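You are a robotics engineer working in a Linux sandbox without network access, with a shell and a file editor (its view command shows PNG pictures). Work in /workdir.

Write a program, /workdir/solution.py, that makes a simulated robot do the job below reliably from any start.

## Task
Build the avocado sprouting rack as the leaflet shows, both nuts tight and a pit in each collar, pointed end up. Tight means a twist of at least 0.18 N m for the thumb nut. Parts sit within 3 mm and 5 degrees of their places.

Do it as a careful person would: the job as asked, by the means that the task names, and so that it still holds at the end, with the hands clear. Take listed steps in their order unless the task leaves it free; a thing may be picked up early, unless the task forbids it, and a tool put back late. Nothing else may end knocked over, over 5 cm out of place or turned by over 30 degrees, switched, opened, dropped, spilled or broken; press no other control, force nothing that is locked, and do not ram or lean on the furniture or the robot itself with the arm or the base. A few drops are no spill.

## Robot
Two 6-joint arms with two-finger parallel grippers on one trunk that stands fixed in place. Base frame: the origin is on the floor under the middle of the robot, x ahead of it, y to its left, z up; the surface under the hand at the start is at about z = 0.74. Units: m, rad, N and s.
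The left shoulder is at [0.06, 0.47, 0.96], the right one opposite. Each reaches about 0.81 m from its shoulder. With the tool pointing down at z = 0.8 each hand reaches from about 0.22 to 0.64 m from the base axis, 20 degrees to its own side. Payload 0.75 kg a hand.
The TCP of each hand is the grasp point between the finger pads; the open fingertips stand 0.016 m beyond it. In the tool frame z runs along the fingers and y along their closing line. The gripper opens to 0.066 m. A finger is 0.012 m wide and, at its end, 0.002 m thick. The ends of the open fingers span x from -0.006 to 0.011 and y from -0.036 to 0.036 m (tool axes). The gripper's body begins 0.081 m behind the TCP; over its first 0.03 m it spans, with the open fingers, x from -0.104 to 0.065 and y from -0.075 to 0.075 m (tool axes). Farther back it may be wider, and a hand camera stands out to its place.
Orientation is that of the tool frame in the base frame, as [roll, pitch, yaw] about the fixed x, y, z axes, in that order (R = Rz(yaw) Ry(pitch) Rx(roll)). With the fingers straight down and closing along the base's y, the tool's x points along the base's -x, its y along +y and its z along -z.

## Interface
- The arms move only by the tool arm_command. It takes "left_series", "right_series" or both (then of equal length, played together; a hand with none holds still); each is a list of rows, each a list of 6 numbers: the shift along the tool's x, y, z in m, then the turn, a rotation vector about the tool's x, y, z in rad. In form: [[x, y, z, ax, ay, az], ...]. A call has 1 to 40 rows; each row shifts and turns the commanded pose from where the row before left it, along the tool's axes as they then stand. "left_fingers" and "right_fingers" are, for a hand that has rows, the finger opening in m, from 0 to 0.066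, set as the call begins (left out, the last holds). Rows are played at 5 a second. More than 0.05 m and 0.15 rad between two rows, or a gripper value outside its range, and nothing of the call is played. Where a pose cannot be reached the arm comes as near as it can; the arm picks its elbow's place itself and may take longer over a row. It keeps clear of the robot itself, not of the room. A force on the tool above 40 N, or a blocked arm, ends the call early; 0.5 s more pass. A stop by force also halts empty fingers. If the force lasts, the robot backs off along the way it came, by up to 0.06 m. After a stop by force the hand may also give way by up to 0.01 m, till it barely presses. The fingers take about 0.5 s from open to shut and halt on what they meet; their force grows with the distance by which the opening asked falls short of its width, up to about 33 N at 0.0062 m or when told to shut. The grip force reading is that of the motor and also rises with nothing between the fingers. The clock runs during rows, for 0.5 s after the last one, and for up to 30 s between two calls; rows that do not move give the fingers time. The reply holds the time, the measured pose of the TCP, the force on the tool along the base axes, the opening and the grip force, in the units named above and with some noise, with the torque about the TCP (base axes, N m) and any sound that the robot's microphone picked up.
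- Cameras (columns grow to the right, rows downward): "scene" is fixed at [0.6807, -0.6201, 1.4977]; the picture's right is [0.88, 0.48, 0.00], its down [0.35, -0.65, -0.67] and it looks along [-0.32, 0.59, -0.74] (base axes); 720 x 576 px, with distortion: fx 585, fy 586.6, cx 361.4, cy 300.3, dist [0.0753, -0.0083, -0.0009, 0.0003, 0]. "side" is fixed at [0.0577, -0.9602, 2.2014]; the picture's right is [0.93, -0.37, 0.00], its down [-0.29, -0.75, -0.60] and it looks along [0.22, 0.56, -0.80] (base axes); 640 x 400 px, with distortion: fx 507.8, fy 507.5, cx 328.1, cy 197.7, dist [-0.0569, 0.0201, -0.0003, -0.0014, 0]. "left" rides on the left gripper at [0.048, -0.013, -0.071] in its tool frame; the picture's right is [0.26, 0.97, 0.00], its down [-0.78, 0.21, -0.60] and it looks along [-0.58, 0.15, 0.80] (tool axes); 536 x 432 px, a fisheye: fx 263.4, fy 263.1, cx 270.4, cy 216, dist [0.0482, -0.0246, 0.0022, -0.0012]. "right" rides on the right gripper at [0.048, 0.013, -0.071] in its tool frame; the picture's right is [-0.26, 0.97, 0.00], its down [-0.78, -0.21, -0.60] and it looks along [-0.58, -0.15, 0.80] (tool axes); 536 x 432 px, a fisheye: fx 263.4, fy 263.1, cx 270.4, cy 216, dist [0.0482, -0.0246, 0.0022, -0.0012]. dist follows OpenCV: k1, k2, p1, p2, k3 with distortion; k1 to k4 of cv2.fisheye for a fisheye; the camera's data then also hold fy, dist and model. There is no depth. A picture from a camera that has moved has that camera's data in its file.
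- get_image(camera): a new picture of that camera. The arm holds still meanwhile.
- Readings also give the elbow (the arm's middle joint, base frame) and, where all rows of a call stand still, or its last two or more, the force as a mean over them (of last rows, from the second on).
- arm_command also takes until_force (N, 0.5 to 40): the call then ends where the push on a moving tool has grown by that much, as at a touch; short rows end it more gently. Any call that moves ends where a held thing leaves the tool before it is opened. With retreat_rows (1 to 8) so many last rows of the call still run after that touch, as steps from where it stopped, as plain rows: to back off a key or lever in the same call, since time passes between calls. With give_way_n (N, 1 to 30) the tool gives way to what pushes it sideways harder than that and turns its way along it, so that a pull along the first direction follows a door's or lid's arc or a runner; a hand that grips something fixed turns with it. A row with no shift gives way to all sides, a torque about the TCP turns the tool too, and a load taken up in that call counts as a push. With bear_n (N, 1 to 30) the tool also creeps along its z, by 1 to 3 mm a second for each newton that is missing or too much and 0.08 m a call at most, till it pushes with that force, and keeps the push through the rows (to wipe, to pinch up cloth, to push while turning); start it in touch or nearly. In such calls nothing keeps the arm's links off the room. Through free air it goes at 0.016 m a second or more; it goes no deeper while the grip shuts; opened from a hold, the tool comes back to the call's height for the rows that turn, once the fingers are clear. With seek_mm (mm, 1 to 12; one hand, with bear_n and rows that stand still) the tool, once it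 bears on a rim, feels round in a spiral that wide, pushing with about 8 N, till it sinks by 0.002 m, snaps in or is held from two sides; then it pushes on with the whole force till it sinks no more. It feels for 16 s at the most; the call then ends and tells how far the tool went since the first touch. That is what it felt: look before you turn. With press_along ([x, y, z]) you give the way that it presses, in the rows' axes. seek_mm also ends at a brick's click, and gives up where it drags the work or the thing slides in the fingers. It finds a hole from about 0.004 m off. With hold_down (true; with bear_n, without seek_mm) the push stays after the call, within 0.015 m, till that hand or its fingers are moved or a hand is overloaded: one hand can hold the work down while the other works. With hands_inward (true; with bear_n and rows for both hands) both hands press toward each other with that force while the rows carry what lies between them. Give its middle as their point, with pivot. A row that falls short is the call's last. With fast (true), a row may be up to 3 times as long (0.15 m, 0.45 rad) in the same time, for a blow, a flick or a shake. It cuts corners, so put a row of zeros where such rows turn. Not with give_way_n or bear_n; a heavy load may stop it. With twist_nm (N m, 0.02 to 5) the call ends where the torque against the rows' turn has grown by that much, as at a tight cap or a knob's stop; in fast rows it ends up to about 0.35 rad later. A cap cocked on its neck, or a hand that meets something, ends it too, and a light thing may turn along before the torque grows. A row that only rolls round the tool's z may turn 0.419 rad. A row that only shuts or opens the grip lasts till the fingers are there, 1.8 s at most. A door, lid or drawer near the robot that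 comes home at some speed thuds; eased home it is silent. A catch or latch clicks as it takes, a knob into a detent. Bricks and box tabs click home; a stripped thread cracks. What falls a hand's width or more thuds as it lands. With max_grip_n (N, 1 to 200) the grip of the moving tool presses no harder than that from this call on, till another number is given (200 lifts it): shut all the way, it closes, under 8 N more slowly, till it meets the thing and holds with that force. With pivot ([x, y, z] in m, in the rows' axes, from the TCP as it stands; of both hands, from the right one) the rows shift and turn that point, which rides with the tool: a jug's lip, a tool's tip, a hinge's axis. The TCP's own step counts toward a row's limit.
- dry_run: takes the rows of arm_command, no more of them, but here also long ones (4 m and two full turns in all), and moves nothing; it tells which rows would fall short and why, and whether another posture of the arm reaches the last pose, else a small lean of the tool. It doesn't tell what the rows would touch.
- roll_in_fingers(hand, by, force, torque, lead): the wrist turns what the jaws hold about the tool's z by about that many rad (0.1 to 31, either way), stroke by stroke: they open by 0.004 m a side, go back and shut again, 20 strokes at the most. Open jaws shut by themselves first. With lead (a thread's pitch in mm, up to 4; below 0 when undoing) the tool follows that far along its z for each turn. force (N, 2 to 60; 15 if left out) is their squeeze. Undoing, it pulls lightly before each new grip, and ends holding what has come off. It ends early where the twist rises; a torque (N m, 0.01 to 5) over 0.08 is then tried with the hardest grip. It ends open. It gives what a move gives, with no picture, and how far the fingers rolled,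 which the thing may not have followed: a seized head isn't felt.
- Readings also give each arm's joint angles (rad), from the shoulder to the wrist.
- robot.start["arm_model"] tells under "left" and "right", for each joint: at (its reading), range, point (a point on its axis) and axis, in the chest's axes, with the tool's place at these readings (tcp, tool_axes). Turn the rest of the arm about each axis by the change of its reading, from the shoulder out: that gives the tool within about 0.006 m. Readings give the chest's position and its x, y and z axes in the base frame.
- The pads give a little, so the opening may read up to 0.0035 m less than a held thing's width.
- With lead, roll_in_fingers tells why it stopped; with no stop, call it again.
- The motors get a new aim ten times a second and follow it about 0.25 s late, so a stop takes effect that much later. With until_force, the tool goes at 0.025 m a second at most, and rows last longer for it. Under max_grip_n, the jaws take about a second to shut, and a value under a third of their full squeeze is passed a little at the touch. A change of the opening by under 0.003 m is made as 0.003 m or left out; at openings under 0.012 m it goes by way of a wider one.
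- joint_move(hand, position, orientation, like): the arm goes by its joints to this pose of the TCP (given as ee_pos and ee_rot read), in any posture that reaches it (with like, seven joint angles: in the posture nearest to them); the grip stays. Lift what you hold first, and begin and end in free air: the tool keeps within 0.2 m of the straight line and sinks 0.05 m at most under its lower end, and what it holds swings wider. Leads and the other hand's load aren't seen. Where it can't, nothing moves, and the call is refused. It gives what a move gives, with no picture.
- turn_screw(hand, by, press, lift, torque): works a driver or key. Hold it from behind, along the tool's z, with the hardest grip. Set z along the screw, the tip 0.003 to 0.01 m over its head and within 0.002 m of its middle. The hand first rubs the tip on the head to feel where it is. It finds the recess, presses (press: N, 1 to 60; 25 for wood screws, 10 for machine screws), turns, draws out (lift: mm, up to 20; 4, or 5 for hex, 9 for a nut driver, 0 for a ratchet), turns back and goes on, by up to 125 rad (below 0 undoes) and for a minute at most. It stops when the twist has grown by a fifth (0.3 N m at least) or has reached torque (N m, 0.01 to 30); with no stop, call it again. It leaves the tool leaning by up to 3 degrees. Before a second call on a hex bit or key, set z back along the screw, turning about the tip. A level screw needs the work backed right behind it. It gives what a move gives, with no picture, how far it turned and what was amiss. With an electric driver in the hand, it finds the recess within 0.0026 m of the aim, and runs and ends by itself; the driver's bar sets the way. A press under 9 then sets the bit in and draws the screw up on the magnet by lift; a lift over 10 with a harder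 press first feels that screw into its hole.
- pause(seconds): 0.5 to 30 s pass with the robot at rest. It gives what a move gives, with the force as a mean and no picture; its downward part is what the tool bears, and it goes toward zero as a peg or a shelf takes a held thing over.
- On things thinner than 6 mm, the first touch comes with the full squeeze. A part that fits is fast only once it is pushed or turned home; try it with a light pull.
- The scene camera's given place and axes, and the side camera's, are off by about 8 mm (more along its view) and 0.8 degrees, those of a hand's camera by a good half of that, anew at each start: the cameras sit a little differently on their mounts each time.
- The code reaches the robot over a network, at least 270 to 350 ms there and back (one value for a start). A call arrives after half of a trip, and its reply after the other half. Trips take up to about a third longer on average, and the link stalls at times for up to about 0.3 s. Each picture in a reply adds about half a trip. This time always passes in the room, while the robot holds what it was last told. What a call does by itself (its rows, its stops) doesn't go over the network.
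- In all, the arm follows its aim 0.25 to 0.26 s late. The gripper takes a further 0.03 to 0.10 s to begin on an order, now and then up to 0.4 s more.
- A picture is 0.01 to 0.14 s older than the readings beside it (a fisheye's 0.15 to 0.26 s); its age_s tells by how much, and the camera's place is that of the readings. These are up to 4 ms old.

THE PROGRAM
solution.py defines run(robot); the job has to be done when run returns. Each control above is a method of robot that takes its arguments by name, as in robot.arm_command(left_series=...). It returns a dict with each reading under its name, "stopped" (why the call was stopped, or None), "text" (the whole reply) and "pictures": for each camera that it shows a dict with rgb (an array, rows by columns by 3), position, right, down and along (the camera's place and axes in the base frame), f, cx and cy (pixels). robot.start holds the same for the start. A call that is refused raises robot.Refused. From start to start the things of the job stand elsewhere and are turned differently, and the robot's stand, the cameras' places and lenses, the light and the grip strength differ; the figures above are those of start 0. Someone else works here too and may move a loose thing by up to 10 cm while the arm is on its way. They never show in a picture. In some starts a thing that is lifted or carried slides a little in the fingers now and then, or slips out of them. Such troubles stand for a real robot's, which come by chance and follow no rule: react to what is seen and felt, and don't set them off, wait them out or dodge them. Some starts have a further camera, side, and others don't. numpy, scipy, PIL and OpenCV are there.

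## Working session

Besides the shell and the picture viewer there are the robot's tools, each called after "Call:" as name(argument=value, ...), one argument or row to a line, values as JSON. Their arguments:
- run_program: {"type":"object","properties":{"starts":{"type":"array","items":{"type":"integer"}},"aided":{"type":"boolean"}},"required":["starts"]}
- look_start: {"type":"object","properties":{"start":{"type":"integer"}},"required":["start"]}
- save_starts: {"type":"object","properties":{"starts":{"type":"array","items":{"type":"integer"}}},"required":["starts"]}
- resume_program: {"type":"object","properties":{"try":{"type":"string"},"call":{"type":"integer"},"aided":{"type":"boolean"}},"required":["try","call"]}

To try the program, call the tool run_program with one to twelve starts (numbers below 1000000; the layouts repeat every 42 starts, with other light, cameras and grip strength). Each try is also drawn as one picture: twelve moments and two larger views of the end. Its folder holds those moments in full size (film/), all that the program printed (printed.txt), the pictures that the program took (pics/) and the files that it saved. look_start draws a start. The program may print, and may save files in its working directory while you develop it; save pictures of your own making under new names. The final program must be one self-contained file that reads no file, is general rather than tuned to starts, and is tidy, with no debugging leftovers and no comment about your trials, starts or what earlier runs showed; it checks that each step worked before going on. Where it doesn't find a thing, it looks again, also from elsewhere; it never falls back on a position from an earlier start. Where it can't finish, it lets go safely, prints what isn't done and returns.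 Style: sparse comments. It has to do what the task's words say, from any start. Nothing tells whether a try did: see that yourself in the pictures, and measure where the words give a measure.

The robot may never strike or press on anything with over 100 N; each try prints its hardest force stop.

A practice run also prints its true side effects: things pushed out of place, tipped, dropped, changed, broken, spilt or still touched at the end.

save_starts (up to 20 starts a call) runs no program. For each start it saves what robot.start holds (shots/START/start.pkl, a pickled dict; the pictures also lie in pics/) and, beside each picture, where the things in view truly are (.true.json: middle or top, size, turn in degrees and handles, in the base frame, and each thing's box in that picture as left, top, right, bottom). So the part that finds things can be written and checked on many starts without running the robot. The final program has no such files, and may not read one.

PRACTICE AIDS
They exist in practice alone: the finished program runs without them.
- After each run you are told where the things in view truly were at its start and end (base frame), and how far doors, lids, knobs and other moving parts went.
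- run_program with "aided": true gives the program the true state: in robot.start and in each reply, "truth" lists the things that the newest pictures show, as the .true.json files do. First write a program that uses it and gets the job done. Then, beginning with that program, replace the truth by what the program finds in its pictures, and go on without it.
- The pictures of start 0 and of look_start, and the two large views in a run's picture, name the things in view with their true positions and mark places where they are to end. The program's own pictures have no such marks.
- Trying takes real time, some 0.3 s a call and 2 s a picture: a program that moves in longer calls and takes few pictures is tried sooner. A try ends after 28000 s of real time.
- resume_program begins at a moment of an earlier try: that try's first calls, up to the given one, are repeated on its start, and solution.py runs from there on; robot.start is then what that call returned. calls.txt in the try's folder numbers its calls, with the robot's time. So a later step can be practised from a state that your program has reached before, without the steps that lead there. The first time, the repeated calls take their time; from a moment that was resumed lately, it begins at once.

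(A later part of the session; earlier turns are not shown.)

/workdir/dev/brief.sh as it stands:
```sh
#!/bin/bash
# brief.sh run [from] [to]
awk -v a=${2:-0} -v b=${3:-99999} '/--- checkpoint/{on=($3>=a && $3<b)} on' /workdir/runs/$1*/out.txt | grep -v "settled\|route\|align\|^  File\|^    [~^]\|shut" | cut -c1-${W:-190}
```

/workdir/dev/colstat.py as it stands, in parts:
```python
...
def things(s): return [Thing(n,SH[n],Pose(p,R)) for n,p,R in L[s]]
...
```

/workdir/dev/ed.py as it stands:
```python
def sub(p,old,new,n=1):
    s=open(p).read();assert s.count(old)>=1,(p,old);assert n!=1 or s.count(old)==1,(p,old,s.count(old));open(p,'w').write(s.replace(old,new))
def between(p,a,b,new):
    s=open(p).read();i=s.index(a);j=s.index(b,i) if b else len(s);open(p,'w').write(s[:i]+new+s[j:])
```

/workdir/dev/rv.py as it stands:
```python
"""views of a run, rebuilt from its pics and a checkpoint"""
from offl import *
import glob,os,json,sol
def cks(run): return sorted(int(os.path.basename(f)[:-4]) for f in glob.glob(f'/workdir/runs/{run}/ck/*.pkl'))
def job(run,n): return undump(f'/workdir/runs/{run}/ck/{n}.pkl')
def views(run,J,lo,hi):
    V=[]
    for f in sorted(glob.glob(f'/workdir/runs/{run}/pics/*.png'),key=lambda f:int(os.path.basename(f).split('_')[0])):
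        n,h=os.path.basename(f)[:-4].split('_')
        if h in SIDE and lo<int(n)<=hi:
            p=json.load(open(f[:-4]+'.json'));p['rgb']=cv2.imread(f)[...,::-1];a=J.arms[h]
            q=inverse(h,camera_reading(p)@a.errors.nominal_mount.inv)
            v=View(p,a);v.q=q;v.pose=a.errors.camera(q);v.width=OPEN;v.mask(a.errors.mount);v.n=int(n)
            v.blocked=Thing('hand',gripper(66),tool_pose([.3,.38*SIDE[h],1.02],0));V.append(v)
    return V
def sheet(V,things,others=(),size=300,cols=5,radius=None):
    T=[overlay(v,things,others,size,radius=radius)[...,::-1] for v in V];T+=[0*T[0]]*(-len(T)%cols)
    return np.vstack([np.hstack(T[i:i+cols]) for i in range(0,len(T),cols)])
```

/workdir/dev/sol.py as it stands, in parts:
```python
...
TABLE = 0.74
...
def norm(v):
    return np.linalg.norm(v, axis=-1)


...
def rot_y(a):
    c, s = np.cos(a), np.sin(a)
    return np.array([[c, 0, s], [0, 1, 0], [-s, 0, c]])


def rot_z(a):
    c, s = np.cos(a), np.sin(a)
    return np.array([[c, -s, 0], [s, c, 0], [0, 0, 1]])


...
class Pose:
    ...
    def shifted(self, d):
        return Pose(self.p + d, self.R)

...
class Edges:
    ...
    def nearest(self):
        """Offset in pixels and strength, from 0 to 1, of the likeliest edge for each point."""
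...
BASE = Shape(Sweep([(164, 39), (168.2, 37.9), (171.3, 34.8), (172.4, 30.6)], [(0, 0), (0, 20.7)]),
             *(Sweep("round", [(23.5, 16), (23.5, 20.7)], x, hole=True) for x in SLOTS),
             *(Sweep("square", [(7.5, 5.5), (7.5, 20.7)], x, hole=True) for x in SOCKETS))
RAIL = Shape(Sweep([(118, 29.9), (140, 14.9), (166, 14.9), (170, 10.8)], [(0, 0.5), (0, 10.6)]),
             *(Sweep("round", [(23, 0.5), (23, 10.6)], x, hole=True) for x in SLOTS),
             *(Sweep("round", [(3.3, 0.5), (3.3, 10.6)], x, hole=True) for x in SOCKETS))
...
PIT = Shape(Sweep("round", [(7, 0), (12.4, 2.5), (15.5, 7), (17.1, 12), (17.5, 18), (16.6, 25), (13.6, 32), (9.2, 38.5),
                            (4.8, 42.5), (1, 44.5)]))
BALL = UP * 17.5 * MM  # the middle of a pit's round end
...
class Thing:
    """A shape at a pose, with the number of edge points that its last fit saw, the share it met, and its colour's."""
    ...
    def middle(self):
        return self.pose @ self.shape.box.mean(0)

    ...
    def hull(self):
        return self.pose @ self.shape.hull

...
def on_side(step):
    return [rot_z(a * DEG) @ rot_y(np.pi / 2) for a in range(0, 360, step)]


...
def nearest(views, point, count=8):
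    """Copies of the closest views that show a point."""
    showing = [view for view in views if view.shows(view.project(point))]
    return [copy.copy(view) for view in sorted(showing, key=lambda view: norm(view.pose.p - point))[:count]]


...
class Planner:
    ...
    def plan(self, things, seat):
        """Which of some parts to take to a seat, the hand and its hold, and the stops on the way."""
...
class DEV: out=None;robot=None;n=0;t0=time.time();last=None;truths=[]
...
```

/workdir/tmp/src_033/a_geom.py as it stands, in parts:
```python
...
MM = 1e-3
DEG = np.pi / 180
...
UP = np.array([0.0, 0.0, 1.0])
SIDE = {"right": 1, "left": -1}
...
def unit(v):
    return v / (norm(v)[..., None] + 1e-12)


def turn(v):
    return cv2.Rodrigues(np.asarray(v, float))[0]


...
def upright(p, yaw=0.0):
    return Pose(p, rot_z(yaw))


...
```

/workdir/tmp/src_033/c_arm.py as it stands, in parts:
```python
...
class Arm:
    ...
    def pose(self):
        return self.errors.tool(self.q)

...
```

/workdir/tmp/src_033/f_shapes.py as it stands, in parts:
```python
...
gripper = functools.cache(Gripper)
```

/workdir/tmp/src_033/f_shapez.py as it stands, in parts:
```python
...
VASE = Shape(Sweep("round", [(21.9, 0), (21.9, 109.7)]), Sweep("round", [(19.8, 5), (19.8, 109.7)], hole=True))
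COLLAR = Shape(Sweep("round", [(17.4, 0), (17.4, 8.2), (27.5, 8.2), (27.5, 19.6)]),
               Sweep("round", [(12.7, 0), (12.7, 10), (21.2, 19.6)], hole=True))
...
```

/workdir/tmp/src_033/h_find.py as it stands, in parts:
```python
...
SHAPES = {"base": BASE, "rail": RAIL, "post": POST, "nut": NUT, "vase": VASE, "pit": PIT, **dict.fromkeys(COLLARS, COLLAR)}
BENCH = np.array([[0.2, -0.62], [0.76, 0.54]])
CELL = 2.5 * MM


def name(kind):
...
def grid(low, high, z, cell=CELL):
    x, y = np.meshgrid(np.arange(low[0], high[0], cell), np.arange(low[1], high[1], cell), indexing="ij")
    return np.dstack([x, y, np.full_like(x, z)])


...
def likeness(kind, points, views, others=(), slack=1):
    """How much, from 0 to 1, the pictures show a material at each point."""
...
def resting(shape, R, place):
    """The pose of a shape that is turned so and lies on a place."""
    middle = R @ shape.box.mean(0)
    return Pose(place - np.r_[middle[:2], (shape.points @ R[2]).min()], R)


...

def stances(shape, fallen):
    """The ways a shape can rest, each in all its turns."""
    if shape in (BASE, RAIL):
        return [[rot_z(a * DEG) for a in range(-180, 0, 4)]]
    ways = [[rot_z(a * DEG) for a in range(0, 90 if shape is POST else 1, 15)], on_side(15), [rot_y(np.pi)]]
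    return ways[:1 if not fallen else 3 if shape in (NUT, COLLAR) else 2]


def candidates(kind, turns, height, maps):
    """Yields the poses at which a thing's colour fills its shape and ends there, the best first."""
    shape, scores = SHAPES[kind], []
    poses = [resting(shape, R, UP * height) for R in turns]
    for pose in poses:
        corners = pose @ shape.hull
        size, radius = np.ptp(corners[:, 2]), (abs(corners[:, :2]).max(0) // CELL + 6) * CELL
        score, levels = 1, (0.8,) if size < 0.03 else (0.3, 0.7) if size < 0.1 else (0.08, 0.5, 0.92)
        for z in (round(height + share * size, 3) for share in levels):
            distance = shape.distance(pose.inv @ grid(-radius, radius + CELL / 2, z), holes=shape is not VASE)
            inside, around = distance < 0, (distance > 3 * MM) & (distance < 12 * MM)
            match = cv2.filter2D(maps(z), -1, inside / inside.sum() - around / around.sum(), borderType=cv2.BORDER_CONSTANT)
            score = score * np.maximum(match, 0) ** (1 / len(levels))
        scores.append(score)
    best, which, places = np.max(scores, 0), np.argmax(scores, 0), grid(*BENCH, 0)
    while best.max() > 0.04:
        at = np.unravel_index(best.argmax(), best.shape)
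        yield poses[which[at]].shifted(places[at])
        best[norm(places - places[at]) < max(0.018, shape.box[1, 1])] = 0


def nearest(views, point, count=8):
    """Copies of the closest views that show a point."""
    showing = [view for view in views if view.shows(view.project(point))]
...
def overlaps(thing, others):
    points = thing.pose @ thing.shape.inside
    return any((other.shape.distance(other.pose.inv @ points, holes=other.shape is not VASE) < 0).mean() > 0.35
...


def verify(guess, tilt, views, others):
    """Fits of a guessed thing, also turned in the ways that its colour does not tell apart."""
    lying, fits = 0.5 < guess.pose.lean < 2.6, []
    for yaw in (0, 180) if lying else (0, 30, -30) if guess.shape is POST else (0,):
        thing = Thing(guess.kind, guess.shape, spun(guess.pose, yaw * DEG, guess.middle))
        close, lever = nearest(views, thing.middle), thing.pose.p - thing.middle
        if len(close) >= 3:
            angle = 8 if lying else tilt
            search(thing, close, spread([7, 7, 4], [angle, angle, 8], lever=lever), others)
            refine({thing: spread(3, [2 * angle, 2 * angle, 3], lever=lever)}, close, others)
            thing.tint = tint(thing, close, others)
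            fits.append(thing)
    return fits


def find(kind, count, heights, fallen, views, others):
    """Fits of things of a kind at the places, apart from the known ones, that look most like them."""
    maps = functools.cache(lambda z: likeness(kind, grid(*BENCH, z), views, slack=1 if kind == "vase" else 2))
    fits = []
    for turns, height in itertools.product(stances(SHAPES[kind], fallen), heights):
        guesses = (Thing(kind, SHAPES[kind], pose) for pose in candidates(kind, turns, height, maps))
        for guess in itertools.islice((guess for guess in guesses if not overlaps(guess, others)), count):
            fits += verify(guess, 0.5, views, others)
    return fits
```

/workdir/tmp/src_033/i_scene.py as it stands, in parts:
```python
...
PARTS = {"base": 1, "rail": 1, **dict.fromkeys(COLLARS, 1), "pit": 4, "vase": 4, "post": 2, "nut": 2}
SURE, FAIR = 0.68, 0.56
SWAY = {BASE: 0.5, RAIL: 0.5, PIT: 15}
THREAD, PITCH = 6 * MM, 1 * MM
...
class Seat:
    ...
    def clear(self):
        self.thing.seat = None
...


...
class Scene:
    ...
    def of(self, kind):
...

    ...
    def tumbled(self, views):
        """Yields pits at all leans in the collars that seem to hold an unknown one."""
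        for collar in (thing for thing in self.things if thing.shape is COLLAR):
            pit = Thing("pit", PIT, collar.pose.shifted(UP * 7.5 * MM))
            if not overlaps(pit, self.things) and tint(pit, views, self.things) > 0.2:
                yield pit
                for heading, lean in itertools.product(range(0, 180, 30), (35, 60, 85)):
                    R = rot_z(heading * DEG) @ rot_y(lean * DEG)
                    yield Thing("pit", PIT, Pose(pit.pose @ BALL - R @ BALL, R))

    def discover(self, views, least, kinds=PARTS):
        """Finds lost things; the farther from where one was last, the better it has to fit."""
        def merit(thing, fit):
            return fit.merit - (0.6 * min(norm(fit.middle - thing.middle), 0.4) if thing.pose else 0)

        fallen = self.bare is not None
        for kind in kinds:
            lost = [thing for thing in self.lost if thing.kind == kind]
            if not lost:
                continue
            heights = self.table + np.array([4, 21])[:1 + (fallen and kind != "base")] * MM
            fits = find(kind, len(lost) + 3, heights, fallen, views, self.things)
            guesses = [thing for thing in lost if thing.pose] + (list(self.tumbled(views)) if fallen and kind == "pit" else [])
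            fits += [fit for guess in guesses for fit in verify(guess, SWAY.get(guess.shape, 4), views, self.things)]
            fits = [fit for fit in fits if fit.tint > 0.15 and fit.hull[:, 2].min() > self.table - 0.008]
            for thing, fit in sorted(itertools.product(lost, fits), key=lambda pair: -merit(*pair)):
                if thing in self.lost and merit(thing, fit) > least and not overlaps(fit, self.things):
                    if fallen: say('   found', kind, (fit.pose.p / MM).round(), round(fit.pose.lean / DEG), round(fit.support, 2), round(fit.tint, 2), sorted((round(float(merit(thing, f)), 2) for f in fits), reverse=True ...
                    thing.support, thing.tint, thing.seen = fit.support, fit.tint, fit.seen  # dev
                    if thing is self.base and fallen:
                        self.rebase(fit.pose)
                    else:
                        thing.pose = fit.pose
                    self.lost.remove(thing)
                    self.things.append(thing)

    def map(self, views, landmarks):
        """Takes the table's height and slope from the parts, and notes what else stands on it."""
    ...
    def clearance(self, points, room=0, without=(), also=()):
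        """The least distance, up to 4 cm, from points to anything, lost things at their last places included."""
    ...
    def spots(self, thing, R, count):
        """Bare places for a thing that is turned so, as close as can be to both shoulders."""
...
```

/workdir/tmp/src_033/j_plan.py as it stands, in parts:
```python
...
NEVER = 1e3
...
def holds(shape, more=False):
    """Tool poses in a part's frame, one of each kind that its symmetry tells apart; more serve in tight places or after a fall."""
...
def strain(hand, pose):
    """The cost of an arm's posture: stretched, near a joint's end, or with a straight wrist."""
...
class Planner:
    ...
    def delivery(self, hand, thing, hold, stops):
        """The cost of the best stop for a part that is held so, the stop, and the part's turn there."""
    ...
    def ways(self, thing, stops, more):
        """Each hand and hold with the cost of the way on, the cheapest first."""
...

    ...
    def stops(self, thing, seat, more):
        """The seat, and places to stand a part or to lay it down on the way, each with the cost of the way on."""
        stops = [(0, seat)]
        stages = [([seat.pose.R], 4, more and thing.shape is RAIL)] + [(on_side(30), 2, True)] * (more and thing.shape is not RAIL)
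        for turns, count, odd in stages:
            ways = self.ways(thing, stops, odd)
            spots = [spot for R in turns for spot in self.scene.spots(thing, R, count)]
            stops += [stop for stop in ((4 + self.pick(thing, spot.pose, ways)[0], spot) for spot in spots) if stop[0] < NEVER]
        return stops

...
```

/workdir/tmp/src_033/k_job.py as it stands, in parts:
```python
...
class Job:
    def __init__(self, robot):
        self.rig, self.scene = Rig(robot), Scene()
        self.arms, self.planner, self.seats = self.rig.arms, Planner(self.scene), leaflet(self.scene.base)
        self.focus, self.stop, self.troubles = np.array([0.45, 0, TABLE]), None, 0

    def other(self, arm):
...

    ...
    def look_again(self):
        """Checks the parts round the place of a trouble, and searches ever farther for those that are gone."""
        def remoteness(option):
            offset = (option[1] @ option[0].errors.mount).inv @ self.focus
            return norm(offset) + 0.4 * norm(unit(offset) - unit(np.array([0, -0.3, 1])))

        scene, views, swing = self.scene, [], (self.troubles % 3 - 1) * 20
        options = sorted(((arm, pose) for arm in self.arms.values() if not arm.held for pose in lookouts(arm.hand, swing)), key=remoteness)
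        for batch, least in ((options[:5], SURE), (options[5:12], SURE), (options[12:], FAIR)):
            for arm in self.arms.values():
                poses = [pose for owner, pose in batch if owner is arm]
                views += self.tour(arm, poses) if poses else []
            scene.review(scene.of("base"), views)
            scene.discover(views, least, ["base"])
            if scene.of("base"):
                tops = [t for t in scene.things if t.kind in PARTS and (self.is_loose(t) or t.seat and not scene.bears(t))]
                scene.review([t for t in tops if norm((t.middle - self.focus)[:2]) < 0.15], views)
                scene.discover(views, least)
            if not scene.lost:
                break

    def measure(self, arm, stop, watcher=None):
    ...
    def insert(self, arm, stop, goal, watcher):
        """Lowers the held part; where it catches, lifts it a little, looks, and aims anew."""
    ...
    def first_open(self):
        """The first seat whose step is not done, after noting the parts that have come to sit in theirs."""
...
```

```bash
cd /workdir; sed -n 108,187p src/a_geom.py; cat > dev/g17.py <<'E'
from rv import *
run='033_start59'
for n in (551,641):
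    J=job(run,n);S=J.scene;P=J.planner
    t=[t for t in S.of('vase') if t.pose.lean>1][0];print(n,'base',S.base.pose.p,S.base.pose.yaw/DEG,'vase',t.middle,t.pose.R[:,2],len(P.tried))
    seat=J.first_open()
    for hand in SIDE:
        r=[]
        for i,hold in enumerate(holds(VASE,True)):
            for a in np.linspace(0,2*np.pi,24,endpoint=False):
                tool=t.pose@upright((0,0,0),a)@hold
                if tool.lean>2.1 and strain(hand,tool)<NEVER:
                    b=gripper(60);r.append((round(S.clearance(tool@b.points,b.room,[t])/MM,1),round(strain(hand,tool),1),i,round(180-tool.lean/DEG),round(tool.R[2,1],2)))
        print(hand,len(r),[tuple(map(float,x)) for x in sorted(r,reverse=True)[:8]])
E
cd dev; python3 g17.py
```

```text
    def change_from(self, other):
        return Pose(self.p, turn(turn_of(self.R @ other.R.T))) @ Pose(-other.p)


def upright(p, yaw=0.0):
    return Pose(p, rot_z(yaw))


def spun(pose, angle, about):
    return upright(about, angle) @ pose.shifted(-about)


def tool_pose(p, heading, tilt=0.0):
    """Fingers down, leaning by tilt towards the heading in which the hand camera looks."""
    return Pose(p, rot_z(heading) @ rot_y(np.pi - tilt))


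# ---------------------------------------------------------------- kinematics

UPPER_ARM = np.array([0.06, 0.0, 0.3])
FOREARM = 0.3
HAND = 0.1997
Q_LOW = np.array([-2.9, -1.6, 0.4, -1.9, 0.16, -2.85])
Q_HIGH = np.array([2.9, 1.18, 2.9, 1.9, 2.0, 2.85])


def shoulder(hand):
    return np.array([0.06, -0.47 * SIDE[hand], 0.96])


def chain(hand, q):
    """Tool pose, and a point on and the direction of each joint's axis."""
    R0 = rot_z(q[0])
    R1 = R0 @ rot_y(q[1])
    R2 = R1 @ rot_y(q[2])
    R3 = R2 @ rot_z(q[3])
    R4 = R3 @ rot_y(q[4])
    s = shoulder(hand)
    e = s + R1 @ UPPER_ARM
    w = e + R2[:, 2] * FOREARM
    axes = np.array([UP, R1[:, 1], R2[:, 1], R3[:, 2], R4[:, 1], R4[:, 2]])
    return Pose(w + R4[:, 2] * HAND, R4 @ rot_z(q[5])), np.array([s, s, e, w, w, w]), axes


def forward(hand, q):
    return chain(hand, q)[0]


def inverse(hand, pose, near=None):
    """Joint angles with the elbow up, or None out of reach."""
    w = pose.p - pose.R[:, 2] * HAND - shoulder(hand)
    a, d = norm(UPPER_ARM), norm(w)
    cos = (d * d - a * a - FOREARM ** 2) / (2 * a * FOREARM)
    if abs(cos) >= 1:
        return None
    bend, offset = np.arccos(cos), np.arctan2(UPPER_ARM[0], UPPER_ARM[2])
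    q0 = np.arctan2(w[1], w[0])
    q1 = np.arctan2(norm(w[:2]), w[2]) - np.arctan2(FOREARM * np.sin(bend), a + FOREARM * cos) - offset
    q2 = bend + offset
    M = (rot_z(q0) @ rot_y(q1 + q2)).T @ pose.R
    q = np.array([q0, q1, q2, np.arctan2(M[1, 2], M[0, 2]), np.arccos(np.clip(M[2, 2], -1, 1)),
                  np.arctan2(M[2, 1], -M[2, 0])])
    if near is not None:
        flipped = q * [1, 1, 1, 1, -1, 1] + [0, 0, 0, np.pi, 0, np.pi]
        q = min((near + wrap(c - near) for c in (q, flipped)), key=lambda c: norm(c - near))
    return q


def weight_torque(hand, q):
    tool, points, axes = chain(hand, q)
    masses = ((1, 0.8, 0.3 * points[1] + 0.7 * points[2]), (2, 0.75, 0.4 * points[2] + 0.6 * points[3]),
              (5, 0.8, points[3] + tool.R @ [-0.01, 0, 0.085]))
    torque = np.zeros(6)
    for link, mass, centre in masses:
        arm = centre - points
        torque += (np.arange(6) <= link) * 9.81 * mass * (axes[:, 1] * arm[:, 0] - axes[:, 0] * arm[:, 1])
    return torque


551 base [0.46 0.03 0.74] -82.07091506120146 vase [ 0.59 -0.02  0.76] [ 1.   -0.03 -0.  ] 4
right 24 [(-10.4, 2.5, 28.0, 27.0, -0.32), (-10.8, 1.1, 28.0, 38.0, -0.55), (-10.9, 2.6, 18.0, 45.0, 0.06), (-11.0, 1.2, 18.0, 48.0, 0.32), (-11.1, 2.4, 31.0, 50.0, -0.06), (-11.2, 1.0, 16.0, 38.0, 0.55), (-11.3, 1.1, 29.0, 43.0, -0.32), (-11.8, 2.4, 19.0, 50.0, 0.06)]
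left 17 [(-10.5, 3.7, 16.0, 33.0, -0.45), (-10.7, 2.7, 19.0, 51.0, -0.2), (-10.9, 3.4, 28.0, 33.0, 0.45), (-10.9, 2.7, 31.0, 51.0, 0.2), (-10.9, 1.4, 29.0, 47.0, 0.45), (-11.2, 3.4, 17.0, 41.0, -0.2), (-11.3, 1.6, 16.0, 45.0, -0.66), (-11.7, 1.9, 28.0, 59.0, 0.83)]
641 base [0.46 0.03 0.74] -81.99084078397216 vase [ 0.59 -0.02  0.76] [ 1.   -0.03 -0.  ] 4
right 24 [(-10.5, 2.6, 18.0, 45.0, 0.06), (-10.6, 1.1, 29.0, 43.0, -0.32), (-11.0, 1.2, 18.0, 48.0, 0.32), (-11.1, 2.5, 28.0, 27.0, -0.32), (-11.4, 2.8, 16.0, 27.0, 0.32), (-11.5, 1.2, 30.0, 48.0, -0.32), (-11.5, 1.1, 28.0, 38.0, -0.55), (-11.6, 3.2, 17.0, 40.0, 0.06)]
left 17 [(-10.2, 3.4, 28.0, 33.0, 0.45), (-10.5, 3.4, 17.0, 41.0, -0.2), (-10.5, 1.4, 29.0, 47.0, 0.45), (-10.6, 1.6, 16.0, 45.0, -0.66), (-10.7, 3.7, 16.0, 33.0, -0.45), (-11.0, 2.7, 31.0, 51.0, 0.2), (-11.2, 2.8, 30.0, 46.0, 0.2), (-11.2, 1.5, 30.0, 51.0, 0.45)]
```

```bash
cd /workdir; cat > tmp/e3.py <<'E'
import sys;sys.path.insert(0,'dev')
from ed import *
F='src/h_find.py';S='src/i_scene.py';K='src/k_job.py'
sub(F,"borderType=cv2.BORDER_CONSTANT","borderType=cv2.BORDER_REPLICATE")
sub(F,'''CELL = 2.5 * MM
''','''CELL = 2.5 * MM
CLEAR, SURE, FAIR = 0.73, 0.68, 0.6
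''')
sub(F,'''def stances(shape''','''def aslant():
    return [rot_z(heading * DEG) @ rot_y(lean * DEG) for heading in range(0, 180, 30) for lean in (35, 60, 85, 120, 145)]


def stances(shape''')
sub(F,'''def candidates(kind, turns, height, maps):
    """Yields the poses at which a thing's colour fills its shape and ends there, the best first."""''','''def candidates(kind, turns, height, maps, others):
    """Yields a thing at the free places where its colour fills its shape and ends there, the best first."""''')
sub(F,'''        yield poses[which[at]].shifted(places[at])
        best[norm(places - places[at]) < max(0.018, shape.box[1, 1])] = 0
''','''        best[norm(places - places[at]) < max(0.018, shape.box[1, 1])] = 0
        guess = Thing(kind, shape, poses[which[at]].shifted(places[at]))
        if not overlaps(guess, others):
            yield guess
''')
sub(F,'''            fits.append(thing)
    return fits
''','''            fits.append(thing)
    return [fit for fit in fits if fit.tint > 0.15]
''')
between(F,"def find(kind",None,'''def distinct(fits):
    """The best fit at each place, the best first."""
    kept = []
    for fit in sorted(fits, key=lambda fit: -fit.merit):
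        if all(norm(fit.middle - other.middle) > 0.03 for other in kept):
            kept.append(fit)
    return kept


def find(kind, count, heights, fallen, views, others):
    """Fits of things of a kind where it looks most like them; the search widens while fewer than a count are clear."""
    shape, fits = SHAPES[kind], []
    maps = functools.cache(lambda z: likeness(kind, grid(*BENCH, z), views, slack=1 if kind == "vase" else 2))
    ranks = itertools.zip_longest(*(candidates(kind, turns, z, maps, others) for turns in stances(shape, fallen) for z in heights))
    for rank, guesses in enumerate(itertools.islice(ranks, count + (7 if fallen else 14))):
        fits += [fit for guess in guesses if guess for fit in verify(guess, 0.5, views, others)]
        if rank > count and sum(fit.merit > CLEAR for fit in distinct(fits)) >= count:
            return fits
    if fallen and shape not in (BASE, RAIL):
        for vague in [fit for fit in distinct(fits) if fit.merit <= CLEAR and fit.tint > 0.5][:2]:
            guesses = (Thing(kind, shape, resting(shape, R, np.r_[vague.middle[:2], heights[0]])) for R in aslant())
            fits += [fit for guess in guesses for fit in verify(guess, 0.5, views, others)]
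    return fits

''')
sub(S,"SURE, FAIR = 0.68, 0.56\n","")
sub(S,'''                for heading, lean in itertools.product(range(0, 180, 30), (35, 60, 85)):
                    R = rot_z(heading * DEG) @ rot_y(lean * DEG)
                    yield Thing("pit", PIT, Pose(pit.pose @ BALL - R @ BALL, R))
''','''                yield from (Thing("pit", PIT, Pose(pit.pose @ BALL - R @ BALL, R)) for R in aslant())
''')
sub(S,'''    def discover(self, views, least, kinds=PARTS):
        """Finds lost things; the farther from where one was last, the better it has to fit."""
        def merit(thing, fit):
            return fit.merit - (0.6 * min(norm(fit.middle - thing.middle), 0.4) if thing.pose else 0)
''','''    def discover(self, views, least, doubt=0.0, kinds=PARTS):
        """Finds lost things; the farther from where one was last, the better it has to fit, by a doubt for each metre."""
        def merit(thing, fit):
            return fit.merit - (doubt * norm(fit.middle - thing.middle) if thing.pose else 0)
''')
sub(S,"find(kind, len(lost) + 3, heights","find(kind, len(lost), heights")
sub(S,"if fit.tint > 0.15 and fit.hull[:, 2].min()","if fit.hull[:, 2].min()")
sub(K,"for batch, least in ((options[:5], SURE), (options[5:12], SURE), (options[12:], FAIR)):","for batch, doubt in ((options[:5], 0.6), (options[5:12], 0.6), (options[12:], 0.1)):")
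sub(K,'''        scene, views, swing = self.scene, [], (self.troubles % 3 - 1) * 20
''','''        scene, views, swing = self.scene, [], (self.troubles % 3 - 1) * 20
        least = FAIR if self.fruitless > 1 else SURE
''')
sub(K,'scene.discover(views, least, ["base"])','scene.discover(views, least, doubt, ["base"])')
sub(K,'''                scene.discover(views, least)
            if not scene.lost:
                break
''','''                scene.discover(views, least, doubt)
            if not scene.lost:
                break
        self.fruitless = self.fruitless + 1 if scene.lost else 0
''')
sub(K,"self.focus, self.stop, self.troubles = np.array([0.45, 0, TABLE]), None, 0","self.focus, self.stop, self.troubles, self.fruitless = np.array([0.45, 0, TABLE]), None, 0, 0")
E
python3 tmp/e3.py && python3 dev/build.py && cat > dev/g18.py <<'E'
from rv import *
import sol
sol.DEV.out=sys.stdout
run='033_start60';J=job(run,134);V=views(run,J,0,68);S=J.scene
for t in S.of('post'): S.things.remove(t);t.pose=None;S.lost.append(t)
S.bare=None;t0=time.time();S.discover(V,SURE);print([((t.pose.p/MM).round(),round(t.merit,2)) for t in S.of('post')],time.time()-t0)
run='033_start45';print(cks(run)[-30:]);J=job(run,913);S=J.scene
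print([t.kind for t in S.lost])
N=sorted(int(os.path.basename(f).split('_')[0]) for f in glob.glob(f'/workdir/runs/{run}/pics/*.png'));print(N[-1],len(N))
E
cd dev; python3 g18.py; tail -3 ../runs/033_start45/calls.txt | cut -c1-200; dev/brief.sh 2>/dev/null; ./brief.sh 033_start45 800 982 | grep "checkpoint\|DROP\|found\|lost\|TROUBLE\|^pick" | cut -c1-120
```

```text
[(array([ 399., -241.,  749.]), np.float64(0.86)), (array([ 405., -320.,  750.]), np.float64(0.79))] 5.754801988601685
[644, 677, 704, 735, 756, 809, 828, 913, 982, 1056, 1128, 1197, 1271, 1343, 1412, 1486, 1558, 1627, 1701, 1773, 1842, 1918, 1990, 2004, 2016, 2028, 2039, 2051, 2063, 2074]
['red']
2163 759
2076 6799.6 s get_image
2077 6800.1 s get_image
2078 6800.6 s get_image
--- checkpoint 809 t=1753.6 real=2369
pick red by left cost 4.8 tilt 10 heading -31 lean 1
--- checkpoint 828 t=1795.7 real=2405
pick red by right cost 0.4 tilt 10 heading 60 lean 0
DROP red [ 460. -104.  896.]
TROUBLE dropped on purpose: left the tool
   lost red [ 459. -104.  737.] 0.63 218 0.89
--- checkpoint 913 t=2092.7 real=2724
TROUBLE a red collar is missing
   found red [ 446. -106.  762.] 177 0.39 0.78 [0.56, 0.54, 0.52, 0.51, 0.51, 0.5]
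```

```bash
cd /workdir; cat > dev/g18.py <<'E'
from rv import *
import sol
sol.DEV.out=sys.stdout
run='033_start45';J=job(run,913);S=J.scene
V=views(run,J,900,960);print([v.n for v in V])
t0=time.time();S.discover(V,SURE,.6);print(time.time()-t0)
t=S.of('red')[0];print(t.middle,t.pose.R[:,2])
cv2.imwrite('/workdir/tmp/a.png',sheet(nearest(V,t.middle,5),[t],S.things))
t0=time.time();r=J.planner.plan([t],J.first_open());print(time.time()-t0)
E
cd dev; python3 g18.py
```

```text
[905, 907, 909, 912, 914, 917, 919, 921, 923, 925, 929, 931, 935, 937, 939, 941, 943, 945, 947, 949, 952, 954, 956, 959]
   found red [ 438. -105.  769.] 142 0.66 0.91 [0.83, 0.83, 0.83, 0.82, 0.82, 0.82]
88.48639440536499
[ 0.44 -0.11  0.76] [ 0.62 -0.01 -0.78]Traceback (most recent call last):
  File "/workdir/dev/g18.py", line 9, in <module>
    t0=time.time();r=J.planner.plan([t],J.first_open());print(time.time()-t0)
                     ~~~~~~~~~~~~~~^^^^^^^^^^^^^^^^^^^^
  File "/workdir/dev/sol.py", line 1517, in plan
    raise Failed(f"no hand can bring a {name(seat.kind)} to its place" if things else f"a {name(seat.kind)} is missing")
sol.Failed: no hand can bring a red collar to its place
```

View /workdir/tmp/a.png

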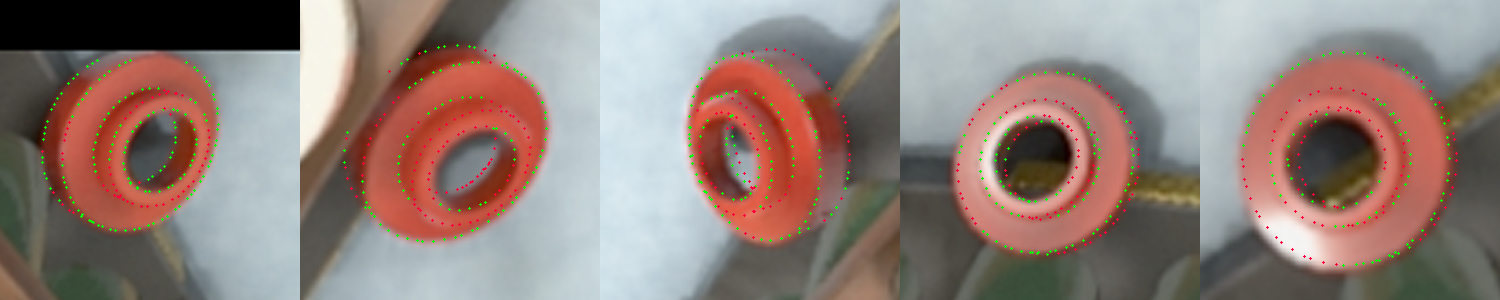

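```bash
cd /workdir; cat > dev/g19.py <<'E'
from rv import *
run='033_start45';J=job(run,913);S=J.scene;P=J.planner
t=S.lost.pop();S.things.append(t)
R=turn(np.cross(UP,unit(np.array([.62,-.01,-.78])))/norm(np.cross(UP,unit(np.array([.62,-.01,-.78]))))*142*DEG);t.pose=Pose([.438,-.105,.769],R)
seat=J.first_open();stops=P.stops(t,seat,True);print([(round(c,1),round(s.pose.lean/DEG)) for c,s in stops])
W=P.ways(t,stops,True);H=holds(COLLAR,True)
for c,hand,hold in W:
    r=[]
    for a in np.linspace(0,2*np.pi,24,endpoint=False):
        tool=t.pose@upright((0,0,0),a)@hold
        if tool.lean>2.1 and strain(hand,tool)<NEVER:
            b=gripper(66);r.append((round(S.clearance(tool@b.points,b.room,[t])/MM,1),round(strain(hand,tool),1),round(180-tool.lean/DEG),round(tool.R[2,1],2)))
    if r and max(r)[0]>-8: print(hand,round(c,1),'tilt in part',round(180-hold.lean/DEG),round(hold.R[0,2],2),[tuple(map(float,x)) for x in sorted(r,reverse=True)[:3]])
E
cd dev; python3 g19.py
```

```text
[(0, 0), (np.float64(4.4), 0), (np.float64(4.2), 0), (np.float64(5.1), 0), (np.float64(4.1), 0), (np.float64(26.9), 90), (np.float64(26.9), 90), (np.float64(12.2), 90), (np.float64(12.2), 90), (np.float64(16.5), 90), (np.float64(12.6), 90), (np.float64(10.2), 90), (np.float64(8.3), 90), (np.float64(7.8), 90), (np.float64(7.9), 90), (np.float64(7.9), 90), (np.float64(8.5), 90), (np.float64(12.0), 90), (np.float64(11.6), 90), (np.float64(7.8), 90), (np.float64(7.9), 90)]
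right 1000.0 tilt in part 165 0.26 [(2.1, 0.1, 23.0, 0.01), (1.7, 2.2, 50.0, 0.43), (1.2, 0.1, 49.0, -0.44)]
right 1000.0 tilt in part 165 -0.26 [(6.7, 0.2, 53.0, 0.01), (5.6, 1.1, 52.0, -0.3), (5.0, 0.9, 51.0, 0.32)]
left 1000.0 tilt in part 165 0.26 [(-1.7, 3.7, 47.0, -0.54), (-7.1, 4.4, 36.0, -0.59)]
left 1000.0 tilt in part 165 -0.26 [(-3.5, 4.0, 40.0, 0.62), (-3.5, 3.7, 44.0, 0.6)]
```

```bash
cd /workdir; cat > tmp/e4.py <<'E'
import sys;sys.path.insert(0,'dev')
from ed import *
P='src/j_plan.py'
sub(P,'''        stages = [([seat.pose.R], 4, more and thing.shape is RAIL)] + [(on_side(30), 2, True)] * (more and thing.shape is not RAIL)
''','''        stages = [([seat.pose.R], 4, more and thing.shape is RAIL)]
        stages += [(turns[::2], 2, True) for turns in stances(thing.shape, more)[1:]]
''')
E
python3 tmp/e4.py; python3 dev/build.py; cat >> dev/g19.py <<'E'
import sol;sol.DEV.out=sys.stdout
t0=time.time();P.plan([t],seat);print(time.time()-t0)
E
cd dev; python3 g19.py | cut -c1-200; cd ..; dev/brief.sh 033_start57 | grep "checkpoint\|DROP\|found\|lost\|TROUBLE\|^pick\|deliver" | head -70 | cut -c1-130
```

```text
[(0, 0), (np.float64(4.4), 0), (np.float64(4.2), 0), (np.float64(5.1), 0), (np.float64(4.1), 0), (np.float64(26.9), 90), (np.float64(26.9), 90), (np.float64(12.2), 90), (np.float64(12.2), 90), (np.flo
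right 1000.0 tilt in part 165 0.26 [(2.1, 0.1, 23.0, 0.01), (1.7, 2.2, 50.0, 0.43), (1.2, 0.1, 49.0, -0.44)]
right 1000.0 tilt in part 165 -0.26 [(6.7, 0.2, 53.0, 0.01), (5.6, 1.1, 52.0, -0.3), (5.0, 0.9, 51.0, 0.32)]
left 1000.0 tilt in part 165 0.26 [(-1.7, 3.7, 47.0, -0.54), (-7.1, 4.4, 36.0, -0.59)]
left 1000.0 tilt in part 165 -0.26 [(-3.5, 4.0, 40.0, 0.62), (-3.5, 3.7, 44.0, 0.6)]
--- checkpoint 0 t=0.0 real=0
--- checkpoint 68 t=158.5 real=433
pick post by right cost 6.5 tilt 0 heading -3 lean 0
  deliver post by right to [358. -43. 739.] cost 6.5 spot lean 0
DROP post [ 445. -164.  875.]
TROUBLE dropped on purpose: left the tool
   lost post [ 446. -163.  739.] 0.6 123 0.88
   found post [ 446. -162.  740.] 0 0.69 0.32 [0.78, 0.78, 0.78, 0.77, 0.76, 0.66]
--- checkpoint 90 t=242.3 real=512
pick post by right cost 6.5 tilt 0 heading 53 lean 0
  deliver post by right to [358. -43. 739.] cost 6.5 spot lean 0
--- checkpoint 110 t=287.3 real=551
pick post by left cost 2.5 tilt 30 heading -87 lean 0
  deliver post by left to [543.  57. 746.] cost 1.7 seat
--- checkpoint 142 t=356.5 real=621
pick post by right cost 0.2 tilt 10 heading -2 lean 0
  deliver post by right to [ 558. -247.  746.] cost 0.1 seat
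--- checkpoint 182 t=434.8 real=692
pick rail by right cost 10.0 tilt 25 heading -1 lean 0
TROUBLE the rail is not where it should be
   lost rail [648. -98. 739.] 0.17 247 0.0
   lost base [551. -95. 739.] 0.61 464 0.8
   found base [552. -96. 738.] 0 0.72 0.94 [0.9, 0.9, 0.71, 0.52, 0.52]
   found rail [715. -97. 739.] 0 0.88 0.79 [1.02, 1.01, 0.77, 0.75, 0.52, 0.52]
--- checkpoint 196 t=488.7 real=741
pick rail by right cost 14.9 tilt 42 heading 2 lean 0
  deliver rail by right to [552. -96. 821.] cost 5.7 seat
TROUBLE the rail does not go in
   lost base [549. -95. 741.] 0.72 1125 0.94
   found base [551. -95. 738.] 0 0.69 0.85 [0.87, 0.87, 0.69, 0.67, 0.45]
--- checkpoint 327 t=716.4 real=1011
  deliver rail by right to [552. -95. 821.] cost 9.3 seat
--- checkpoint 375 t=790.0 real=1126
pick nut by right cost 4.3 tilt 45 heading -60 lean 1
  deliver nut by right to [542.  57. 841.] cost 2.4 seat
--- checkpoint 413 t=862.3 real=1204
--- checkpoint 581 t=1259.2 real=1703
pick nut by right cost 0.0 tilt 0 heading 29 lean 0
  deliver nut by right to [ 554. -247.  840.] cost 0.0 seat
--- checkpoint 632 t=1346.4 real=1799
--- checkpoint 711 t=1542.3 real=2062
pick vase by right cost 2.9 tilt 40 heading -30 lean 0
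  deliver vase by right to [546.   7. 756.] cost 1.4 seat
--- checkpoint 744 t=1611.6 real=2161
pick vase by right cost 1.5 tilt 30 heading 12 lean 0
  deliver vase by right to [549. -61. 756.] cost 0.8 seat
--- checkpoint 776 t=1678.6 real=2246
pick vase by right cost 0.7 tilt 20 heading 14 lean 0
  deliver vase by right to [ 552. -127.  756.] cost 0.4 seat
--- checkpoint 846 t=1801.3 real=2474
pick vase by right cost 0.5 tilt 10 heading 3 lean 0
  deliver vase by right to [ 556. -193.  756.] cost 0.2 seat
--- checkpoint 882 t=1874.0 real=2561
pick yellow by left cost 2.4 tilt 35 heading 4 lean 1
  deliver yellow by left to [548.   3. 858.] cost 1.2 seat
--- checkpoint 917 t=1939.2 real=2643
pick blue by left cost 5.6 tilt 0 heading -43 lean 1
  deliver blue by left to [373.  47. 739.] cost 5.5 spot lean 0
TROUBLE the left arm stopped in row 4 (left hand): the held thing left the tool; the commanded pose is now the measured one
   lost blue [413. 191. 739.] 0.67 221 0.85
   found blue [407. 190. 743.] 1 0.74 0.91 [0.91, 0.91, 0.91, 0.58, 0.58, 0.49]
--- checkpoint 938 t=2001.8 real=2726
pick blue by left cost 5.6 tilt 0 heading -76 lean 1
  deliver blue by left to [373.  47. 739.] cost 5.6 spot lean 0
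--- checkpoint 957 t=2059.0 real=2769
pick blue by right cost 1.3 tilt 25 heading 61 lean 0
  deliver blue by right to [552. -62. 857.] cost 0.6 seat
TROUBLE out of the right arm's reach
--- checkpoint 1005 t=2167.8 real=2917
  deliver blue by right to [373. -43. 739.] cost 7.2 spot lean 0Traceback (most recent call last):
  File "/workdir/dev/g19.py", line 15, in <module>
    t0=time.time();P.plan([t],seat);print(time.time()-t0)
                   ~~~~~~^^^^^^^^^^
  File "/workdir/dev/sol.py", line 1518, in plan
    raise Failed(f"no hand can bring a {name(seat.kind)} to its place" if things else f"a {name(seat.kind)} is missing")
sol.Failed: no hand can bring a red collar to its place
```

```bash
cd /workdir; cat > dev/g19.py <<'E'
from rv import *
run='033_start45';J=job(run,913);S=J.scene;P=J.planner
t=S.lost.pop();S.things.append(t)
R=turn(np.cross(UP,unit(np.array([.62,-.01,-.78])))/norm(np.cross(UP,unit(np.array([.62,-.01,-.78]))))*142*DEG);t.pose=Pose([.438,-.105,.769],R)
seat=J.first_open();t0=time.time();stops=P.stops(t,seat,True);print(time.time()-t0,[(round(float(c)),round(s.pose.lean/DEG)) for c,s in stops])
print(COLLAR.inside[:,2].mean())
for spot in S.spots(t,rot_y(np.pi),2):
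  print(spot.pose.p)
  for hold in holds(COLLAR,True)[9:]:
    for hand in ['right']:
      r=[]
      for a in np.linspace(0,2*np.pi,24,endpoint=False):
        tool=spot.pose@upright((0,0,0),a)@hold
        if tool.lean>2.1 and strain(hand,tool)<NEVER:
            b=gripper(66);r.append((round(S.clearance(tool@b.points,b.room,[t])/MM,1),round(strain(hand,tool),1),round(180-tool.lean/DEG),round(tool.R[2,1],2)))
      if r: print(hand,'tilt in part',round(180-hold.lean/DEG),round(hold.R[0,2],2),[tuple(map(float,x)) for x in sorted(r,reverse=True)[:2]],round(P.delivery(hand,t,hold,stops)[0]))
  break
E
cd dev; python3 g19.py | cut -c1-300; cd ..; dev/brief.sh 033_start57 957 1005 | tail -22 | cut -c1-170;  dev/brief.sh 033_start57 1005 | grep "checkpoint\|DROP\|found\|lost\|TROUBLE\|^pick\|deliver" | head -50 | cut -c1-130
```

```text
5.08698844909668 [(0, 0), (4, 0), (4, 0), (5, 0), (4, 0), (27, 90), (27, 90), (12, 90), (12, 90), (17, 90), (13, 90), (10, 90), (8, 90), (8, 90), (8, 90), (8, 90), (9, 90), (12, 90), (12, 90), (8, 90), (8, 90)]
0.011841738928100537
[0.37 0.   0.76]
right tilt in part 130 0.77 [(-14.1, 2.8, 50.0, 0.0), (-14.1, 1.7, 50.0, -0.0)] 14
right tilt in part 135 0.71 [(-1.0, 1.4, 45.0, -0.0), (-1.0, 0.5, 45.0, 0.0)] 14
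right tilt in part 140 0.64 [(0.9, 3.4, 40.0, -0.0), (0.9, 2.9, 40.0, 0.0)] 15
right tilt in part 165 0.26 [(1.7, 2.8, 15.0, -0.0), (1.7, 1.4, 15.0, 0.0)] 1000
right tilt in part 130 -0.77 [(0.6, 2.6, 50.0, -0.0), (0.6, 1.7, 50.0, 0.0)] 14
right tilt in part 135 -0.71 [(0.6, 2.8, 45.0, -0.0), (0.6, 1.4, 45.0, 0.0)] 14
right tilt in part 140 -0.64 [(0.6, 3.2, 40.0, 0.0), (0.6, 3.0, 40.0, -0.0)] 16
right tilt in part 165 -0.26 [(1.6, 4.7, 15.0, 0.0), (1.6, 2.6, 15.0, 0.0)] 1000
--- checkpoint 957 t=2059.0 real=2769
pick blue by right cost 1.3 tilt 25 heading 61 lean 0
      fit#960 blue 0.58/211/0.84 [-0.1 0.9 0.4] [-0.3 0.3 -0.4]
  deliver blue by right to [552. -62. 857.] cost 0.6 seat
      fit#971 vase 0.51/184/0.51 [-1.2 0.7 0.3] [-0.3 0.2 0.0] | blue 0.57/331/0.64 [-0.8 -0.7 0.8] [-0.1 0.5 0.1]
      fit#974 vase 0.53/162/0.49 [0.2 0.3 -0.0] [0.3 -0.1 0.5] | blue 0.58/327/0.67 [-0.1 -0.1 0.1] [-0.2 -0.5 0.1]
    sunk to -2: [1.5 1.1 4.3] 8.6 [1.0, 0.4, 7.2]
      fit#983 vase 0.61/69/0.47 [-1.4 -0.2 -0.4] [0.6 -0.2 -1.3] | blue 0.58/321/0.68 [0.0 0.0 1.0] [5.7 -5.7 -1.0]
    gap [3.  2.4 6.5]
      fit#986 vase 0.56/114/0.39 [1.0 0.1 0.5] [-0.5 0.1 0.3] | blue 0.58/334/0.57 [0.2 0.2 -0.4] [1.0 -0.5 -0.3]
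    sunk to -2: [0.8 0.7 7.2] 2.3 [-1.3, -2.0, 0.3]
    sunk to -4: [1.6 0.7 3.4] 11.8 [1.6, 1.1, 9.8]
      fit#992 vase 0.60/61/0.36 [0.0 -0.3 -0.4] [-0.0 0.2 -0.3] | blue 0.58/320/0.56 [-0.1 -0.0 1.3] [5.0 -3.9 0.6]
    gap [2.7 3.  7.7]
TROUBLE out of the right arm's reach
      fit#1005 vase 0.65/147/0.71 [0.3 -0.6 0.1] [-0.2 -0.4 0.1] | yellow 0.67/522/0.77 [0.4 -0.3 -0.4] [-0.1 0.0 0.0]
  review yellow off [-0.1  0.3 -0.6] lean 0.1 [-0.1  0. ] holds true tilt 0 z 0.868 off [1. 1.] its tilt 0
      fit#1005 base 0.51/397/0.65 [0.0 -0.0 0.0] [-0.0 -0.0 0.0] | rail 0.68/410/0.69 [-0.1 -1.0 0.3] [-0.0 0.0 -0.2] | vase 0.56/385/0.70 [0.9 -1.2 0.9] [-0.2 0.1 -2.0]
  review vase off [0.9 1.3 0.8] lean 0.5 [-0.1  0.4] holds true tilt 0 z 0.811
      fit#1005 post 0.82/149/0.66 [-0.3 0.6 0.0] [0.4 -0.4 0.1] | nut 0.77/220/0.83 [-2.0 0.4 1.4] [1.4 2.2 0.3]
  review nut off [-0.4 -0.4  1.4] lean 2.6 [1.5 2.1] holds 
--- checkpoint 1005 t=2167.8 real=2917
  deliver blue by right to [373. -43. 739.] cost 7.2 spot lean 0
--- checkpoint 1017 t=2196.0 real=2946
pick blue by right cost 1.8 tilt 25 heading 93 lean 0
  deliver blue by right to [551. -63. 857.] cost 1.2 seat
TROUBLE the vase is not where it should be
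--- checkpoint 1057 t=2289.6 real=3064
  deliver blue by right to [373.   2. 739.] cost 7.5 spot lean 0
--- checkpoint 1069 t=2316.9 real=3092
pick blue by right cost 2.4 tilt 25 heading 78 lean 0
  deliver blue by right to [552. -62. 857.] cost 1.8 seat
TROUBLE out of the right arm's reach
--- checkpoint 1143 t=2450.7 real=3306
  deliver blue by right to [373. -43. 739.] cost 7.4 spot lean 0
--- checkpoint 1155 t=2479.0 real=3334
pick blue by right cost 2.5 tilt 30 heading 93 lean 0
  deliver blue by right to [551. -62. 857.] cost 1.7 seat
--- checkpoint 1191 t=2540.8 real=3422
pick white by left cost 8.0 tilt 30 heading -14 lean 0
  deliver white by left to [373.   2. 739.] cost 5.9 spot lean 0
--- checkpoint 1211 t=2587.0 real=3466
pick white by right cost 1.0 tilt 20 heading 62 lean 0
  deliver white by right to [ 555. -127.  858.] cost 0.6 seat
TROUBLE the white collar does not go in
--- checkpoint 1301 t=2752.2 real=3723
  deliver white by right to [373. -43. 739.] cost 7.0 spot lean 0
--- checkpoint 1312 t=2779.7 real=3746
pick white by right cost 1.3 tilt 20 heading 33 lean 0
  deliver white by right to [ 555. -129.  857.] cost 1.0 seat
--- checkpoint 1345 t=2837.4 real=3814
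pick red by left cost 4.8 tilt 10 heading -55 lean 1
  deliver red by left to [373.   2. 739.] cost 4.6 spot lean 0
--- checkpoint 1367 t=2882.8 real=3849
pick red by right cost 0.4 tilt 10 heading 63 lean 0
  deliver red by right to [ 557. -193.  859.] cost 0.1 seat
--- checkpoint 1399 t=2947.5 real=3920
pick pit by left cost 8.1 tilt 50 heading -76 lean 0
  deliver pit by left to [549. -62. 867.] cost 5.9 seat
--- checkpoint 1432 t=3026.5 real=4007
--- checkpoint 1438 t=3050.6 real=4022
pick pit by left cost 7.6 tilt 10 heading -16 lean 0
TROUBLE the left arm stopped in row 7 (left hand): the held thing left the tool; the commanded pose is now the measured one
   lost pit [502. 272. 744.] 0.84 81 0.93
   found pit [499. 270. 744.] 4 0.91 0.85 [1.09, 1.09, 1.09, 0.88, 0.8, 0.77]
--- checkpoint 1460 t=3099.8 real=4058
pick pit by left cost 7.7 tilt 0 heading -75 lean 4
DROP pit [499. 271. 761.]
TROUBLE dropped on purpose: left the tool
   lost pit [505. 269. 745.] 0.76 81 0.91
   found pit [503. 270. 743.] 3 0.92 0.72 [1.1, 1.1, 1.09, 0.78, 0.78, 0.75]
```

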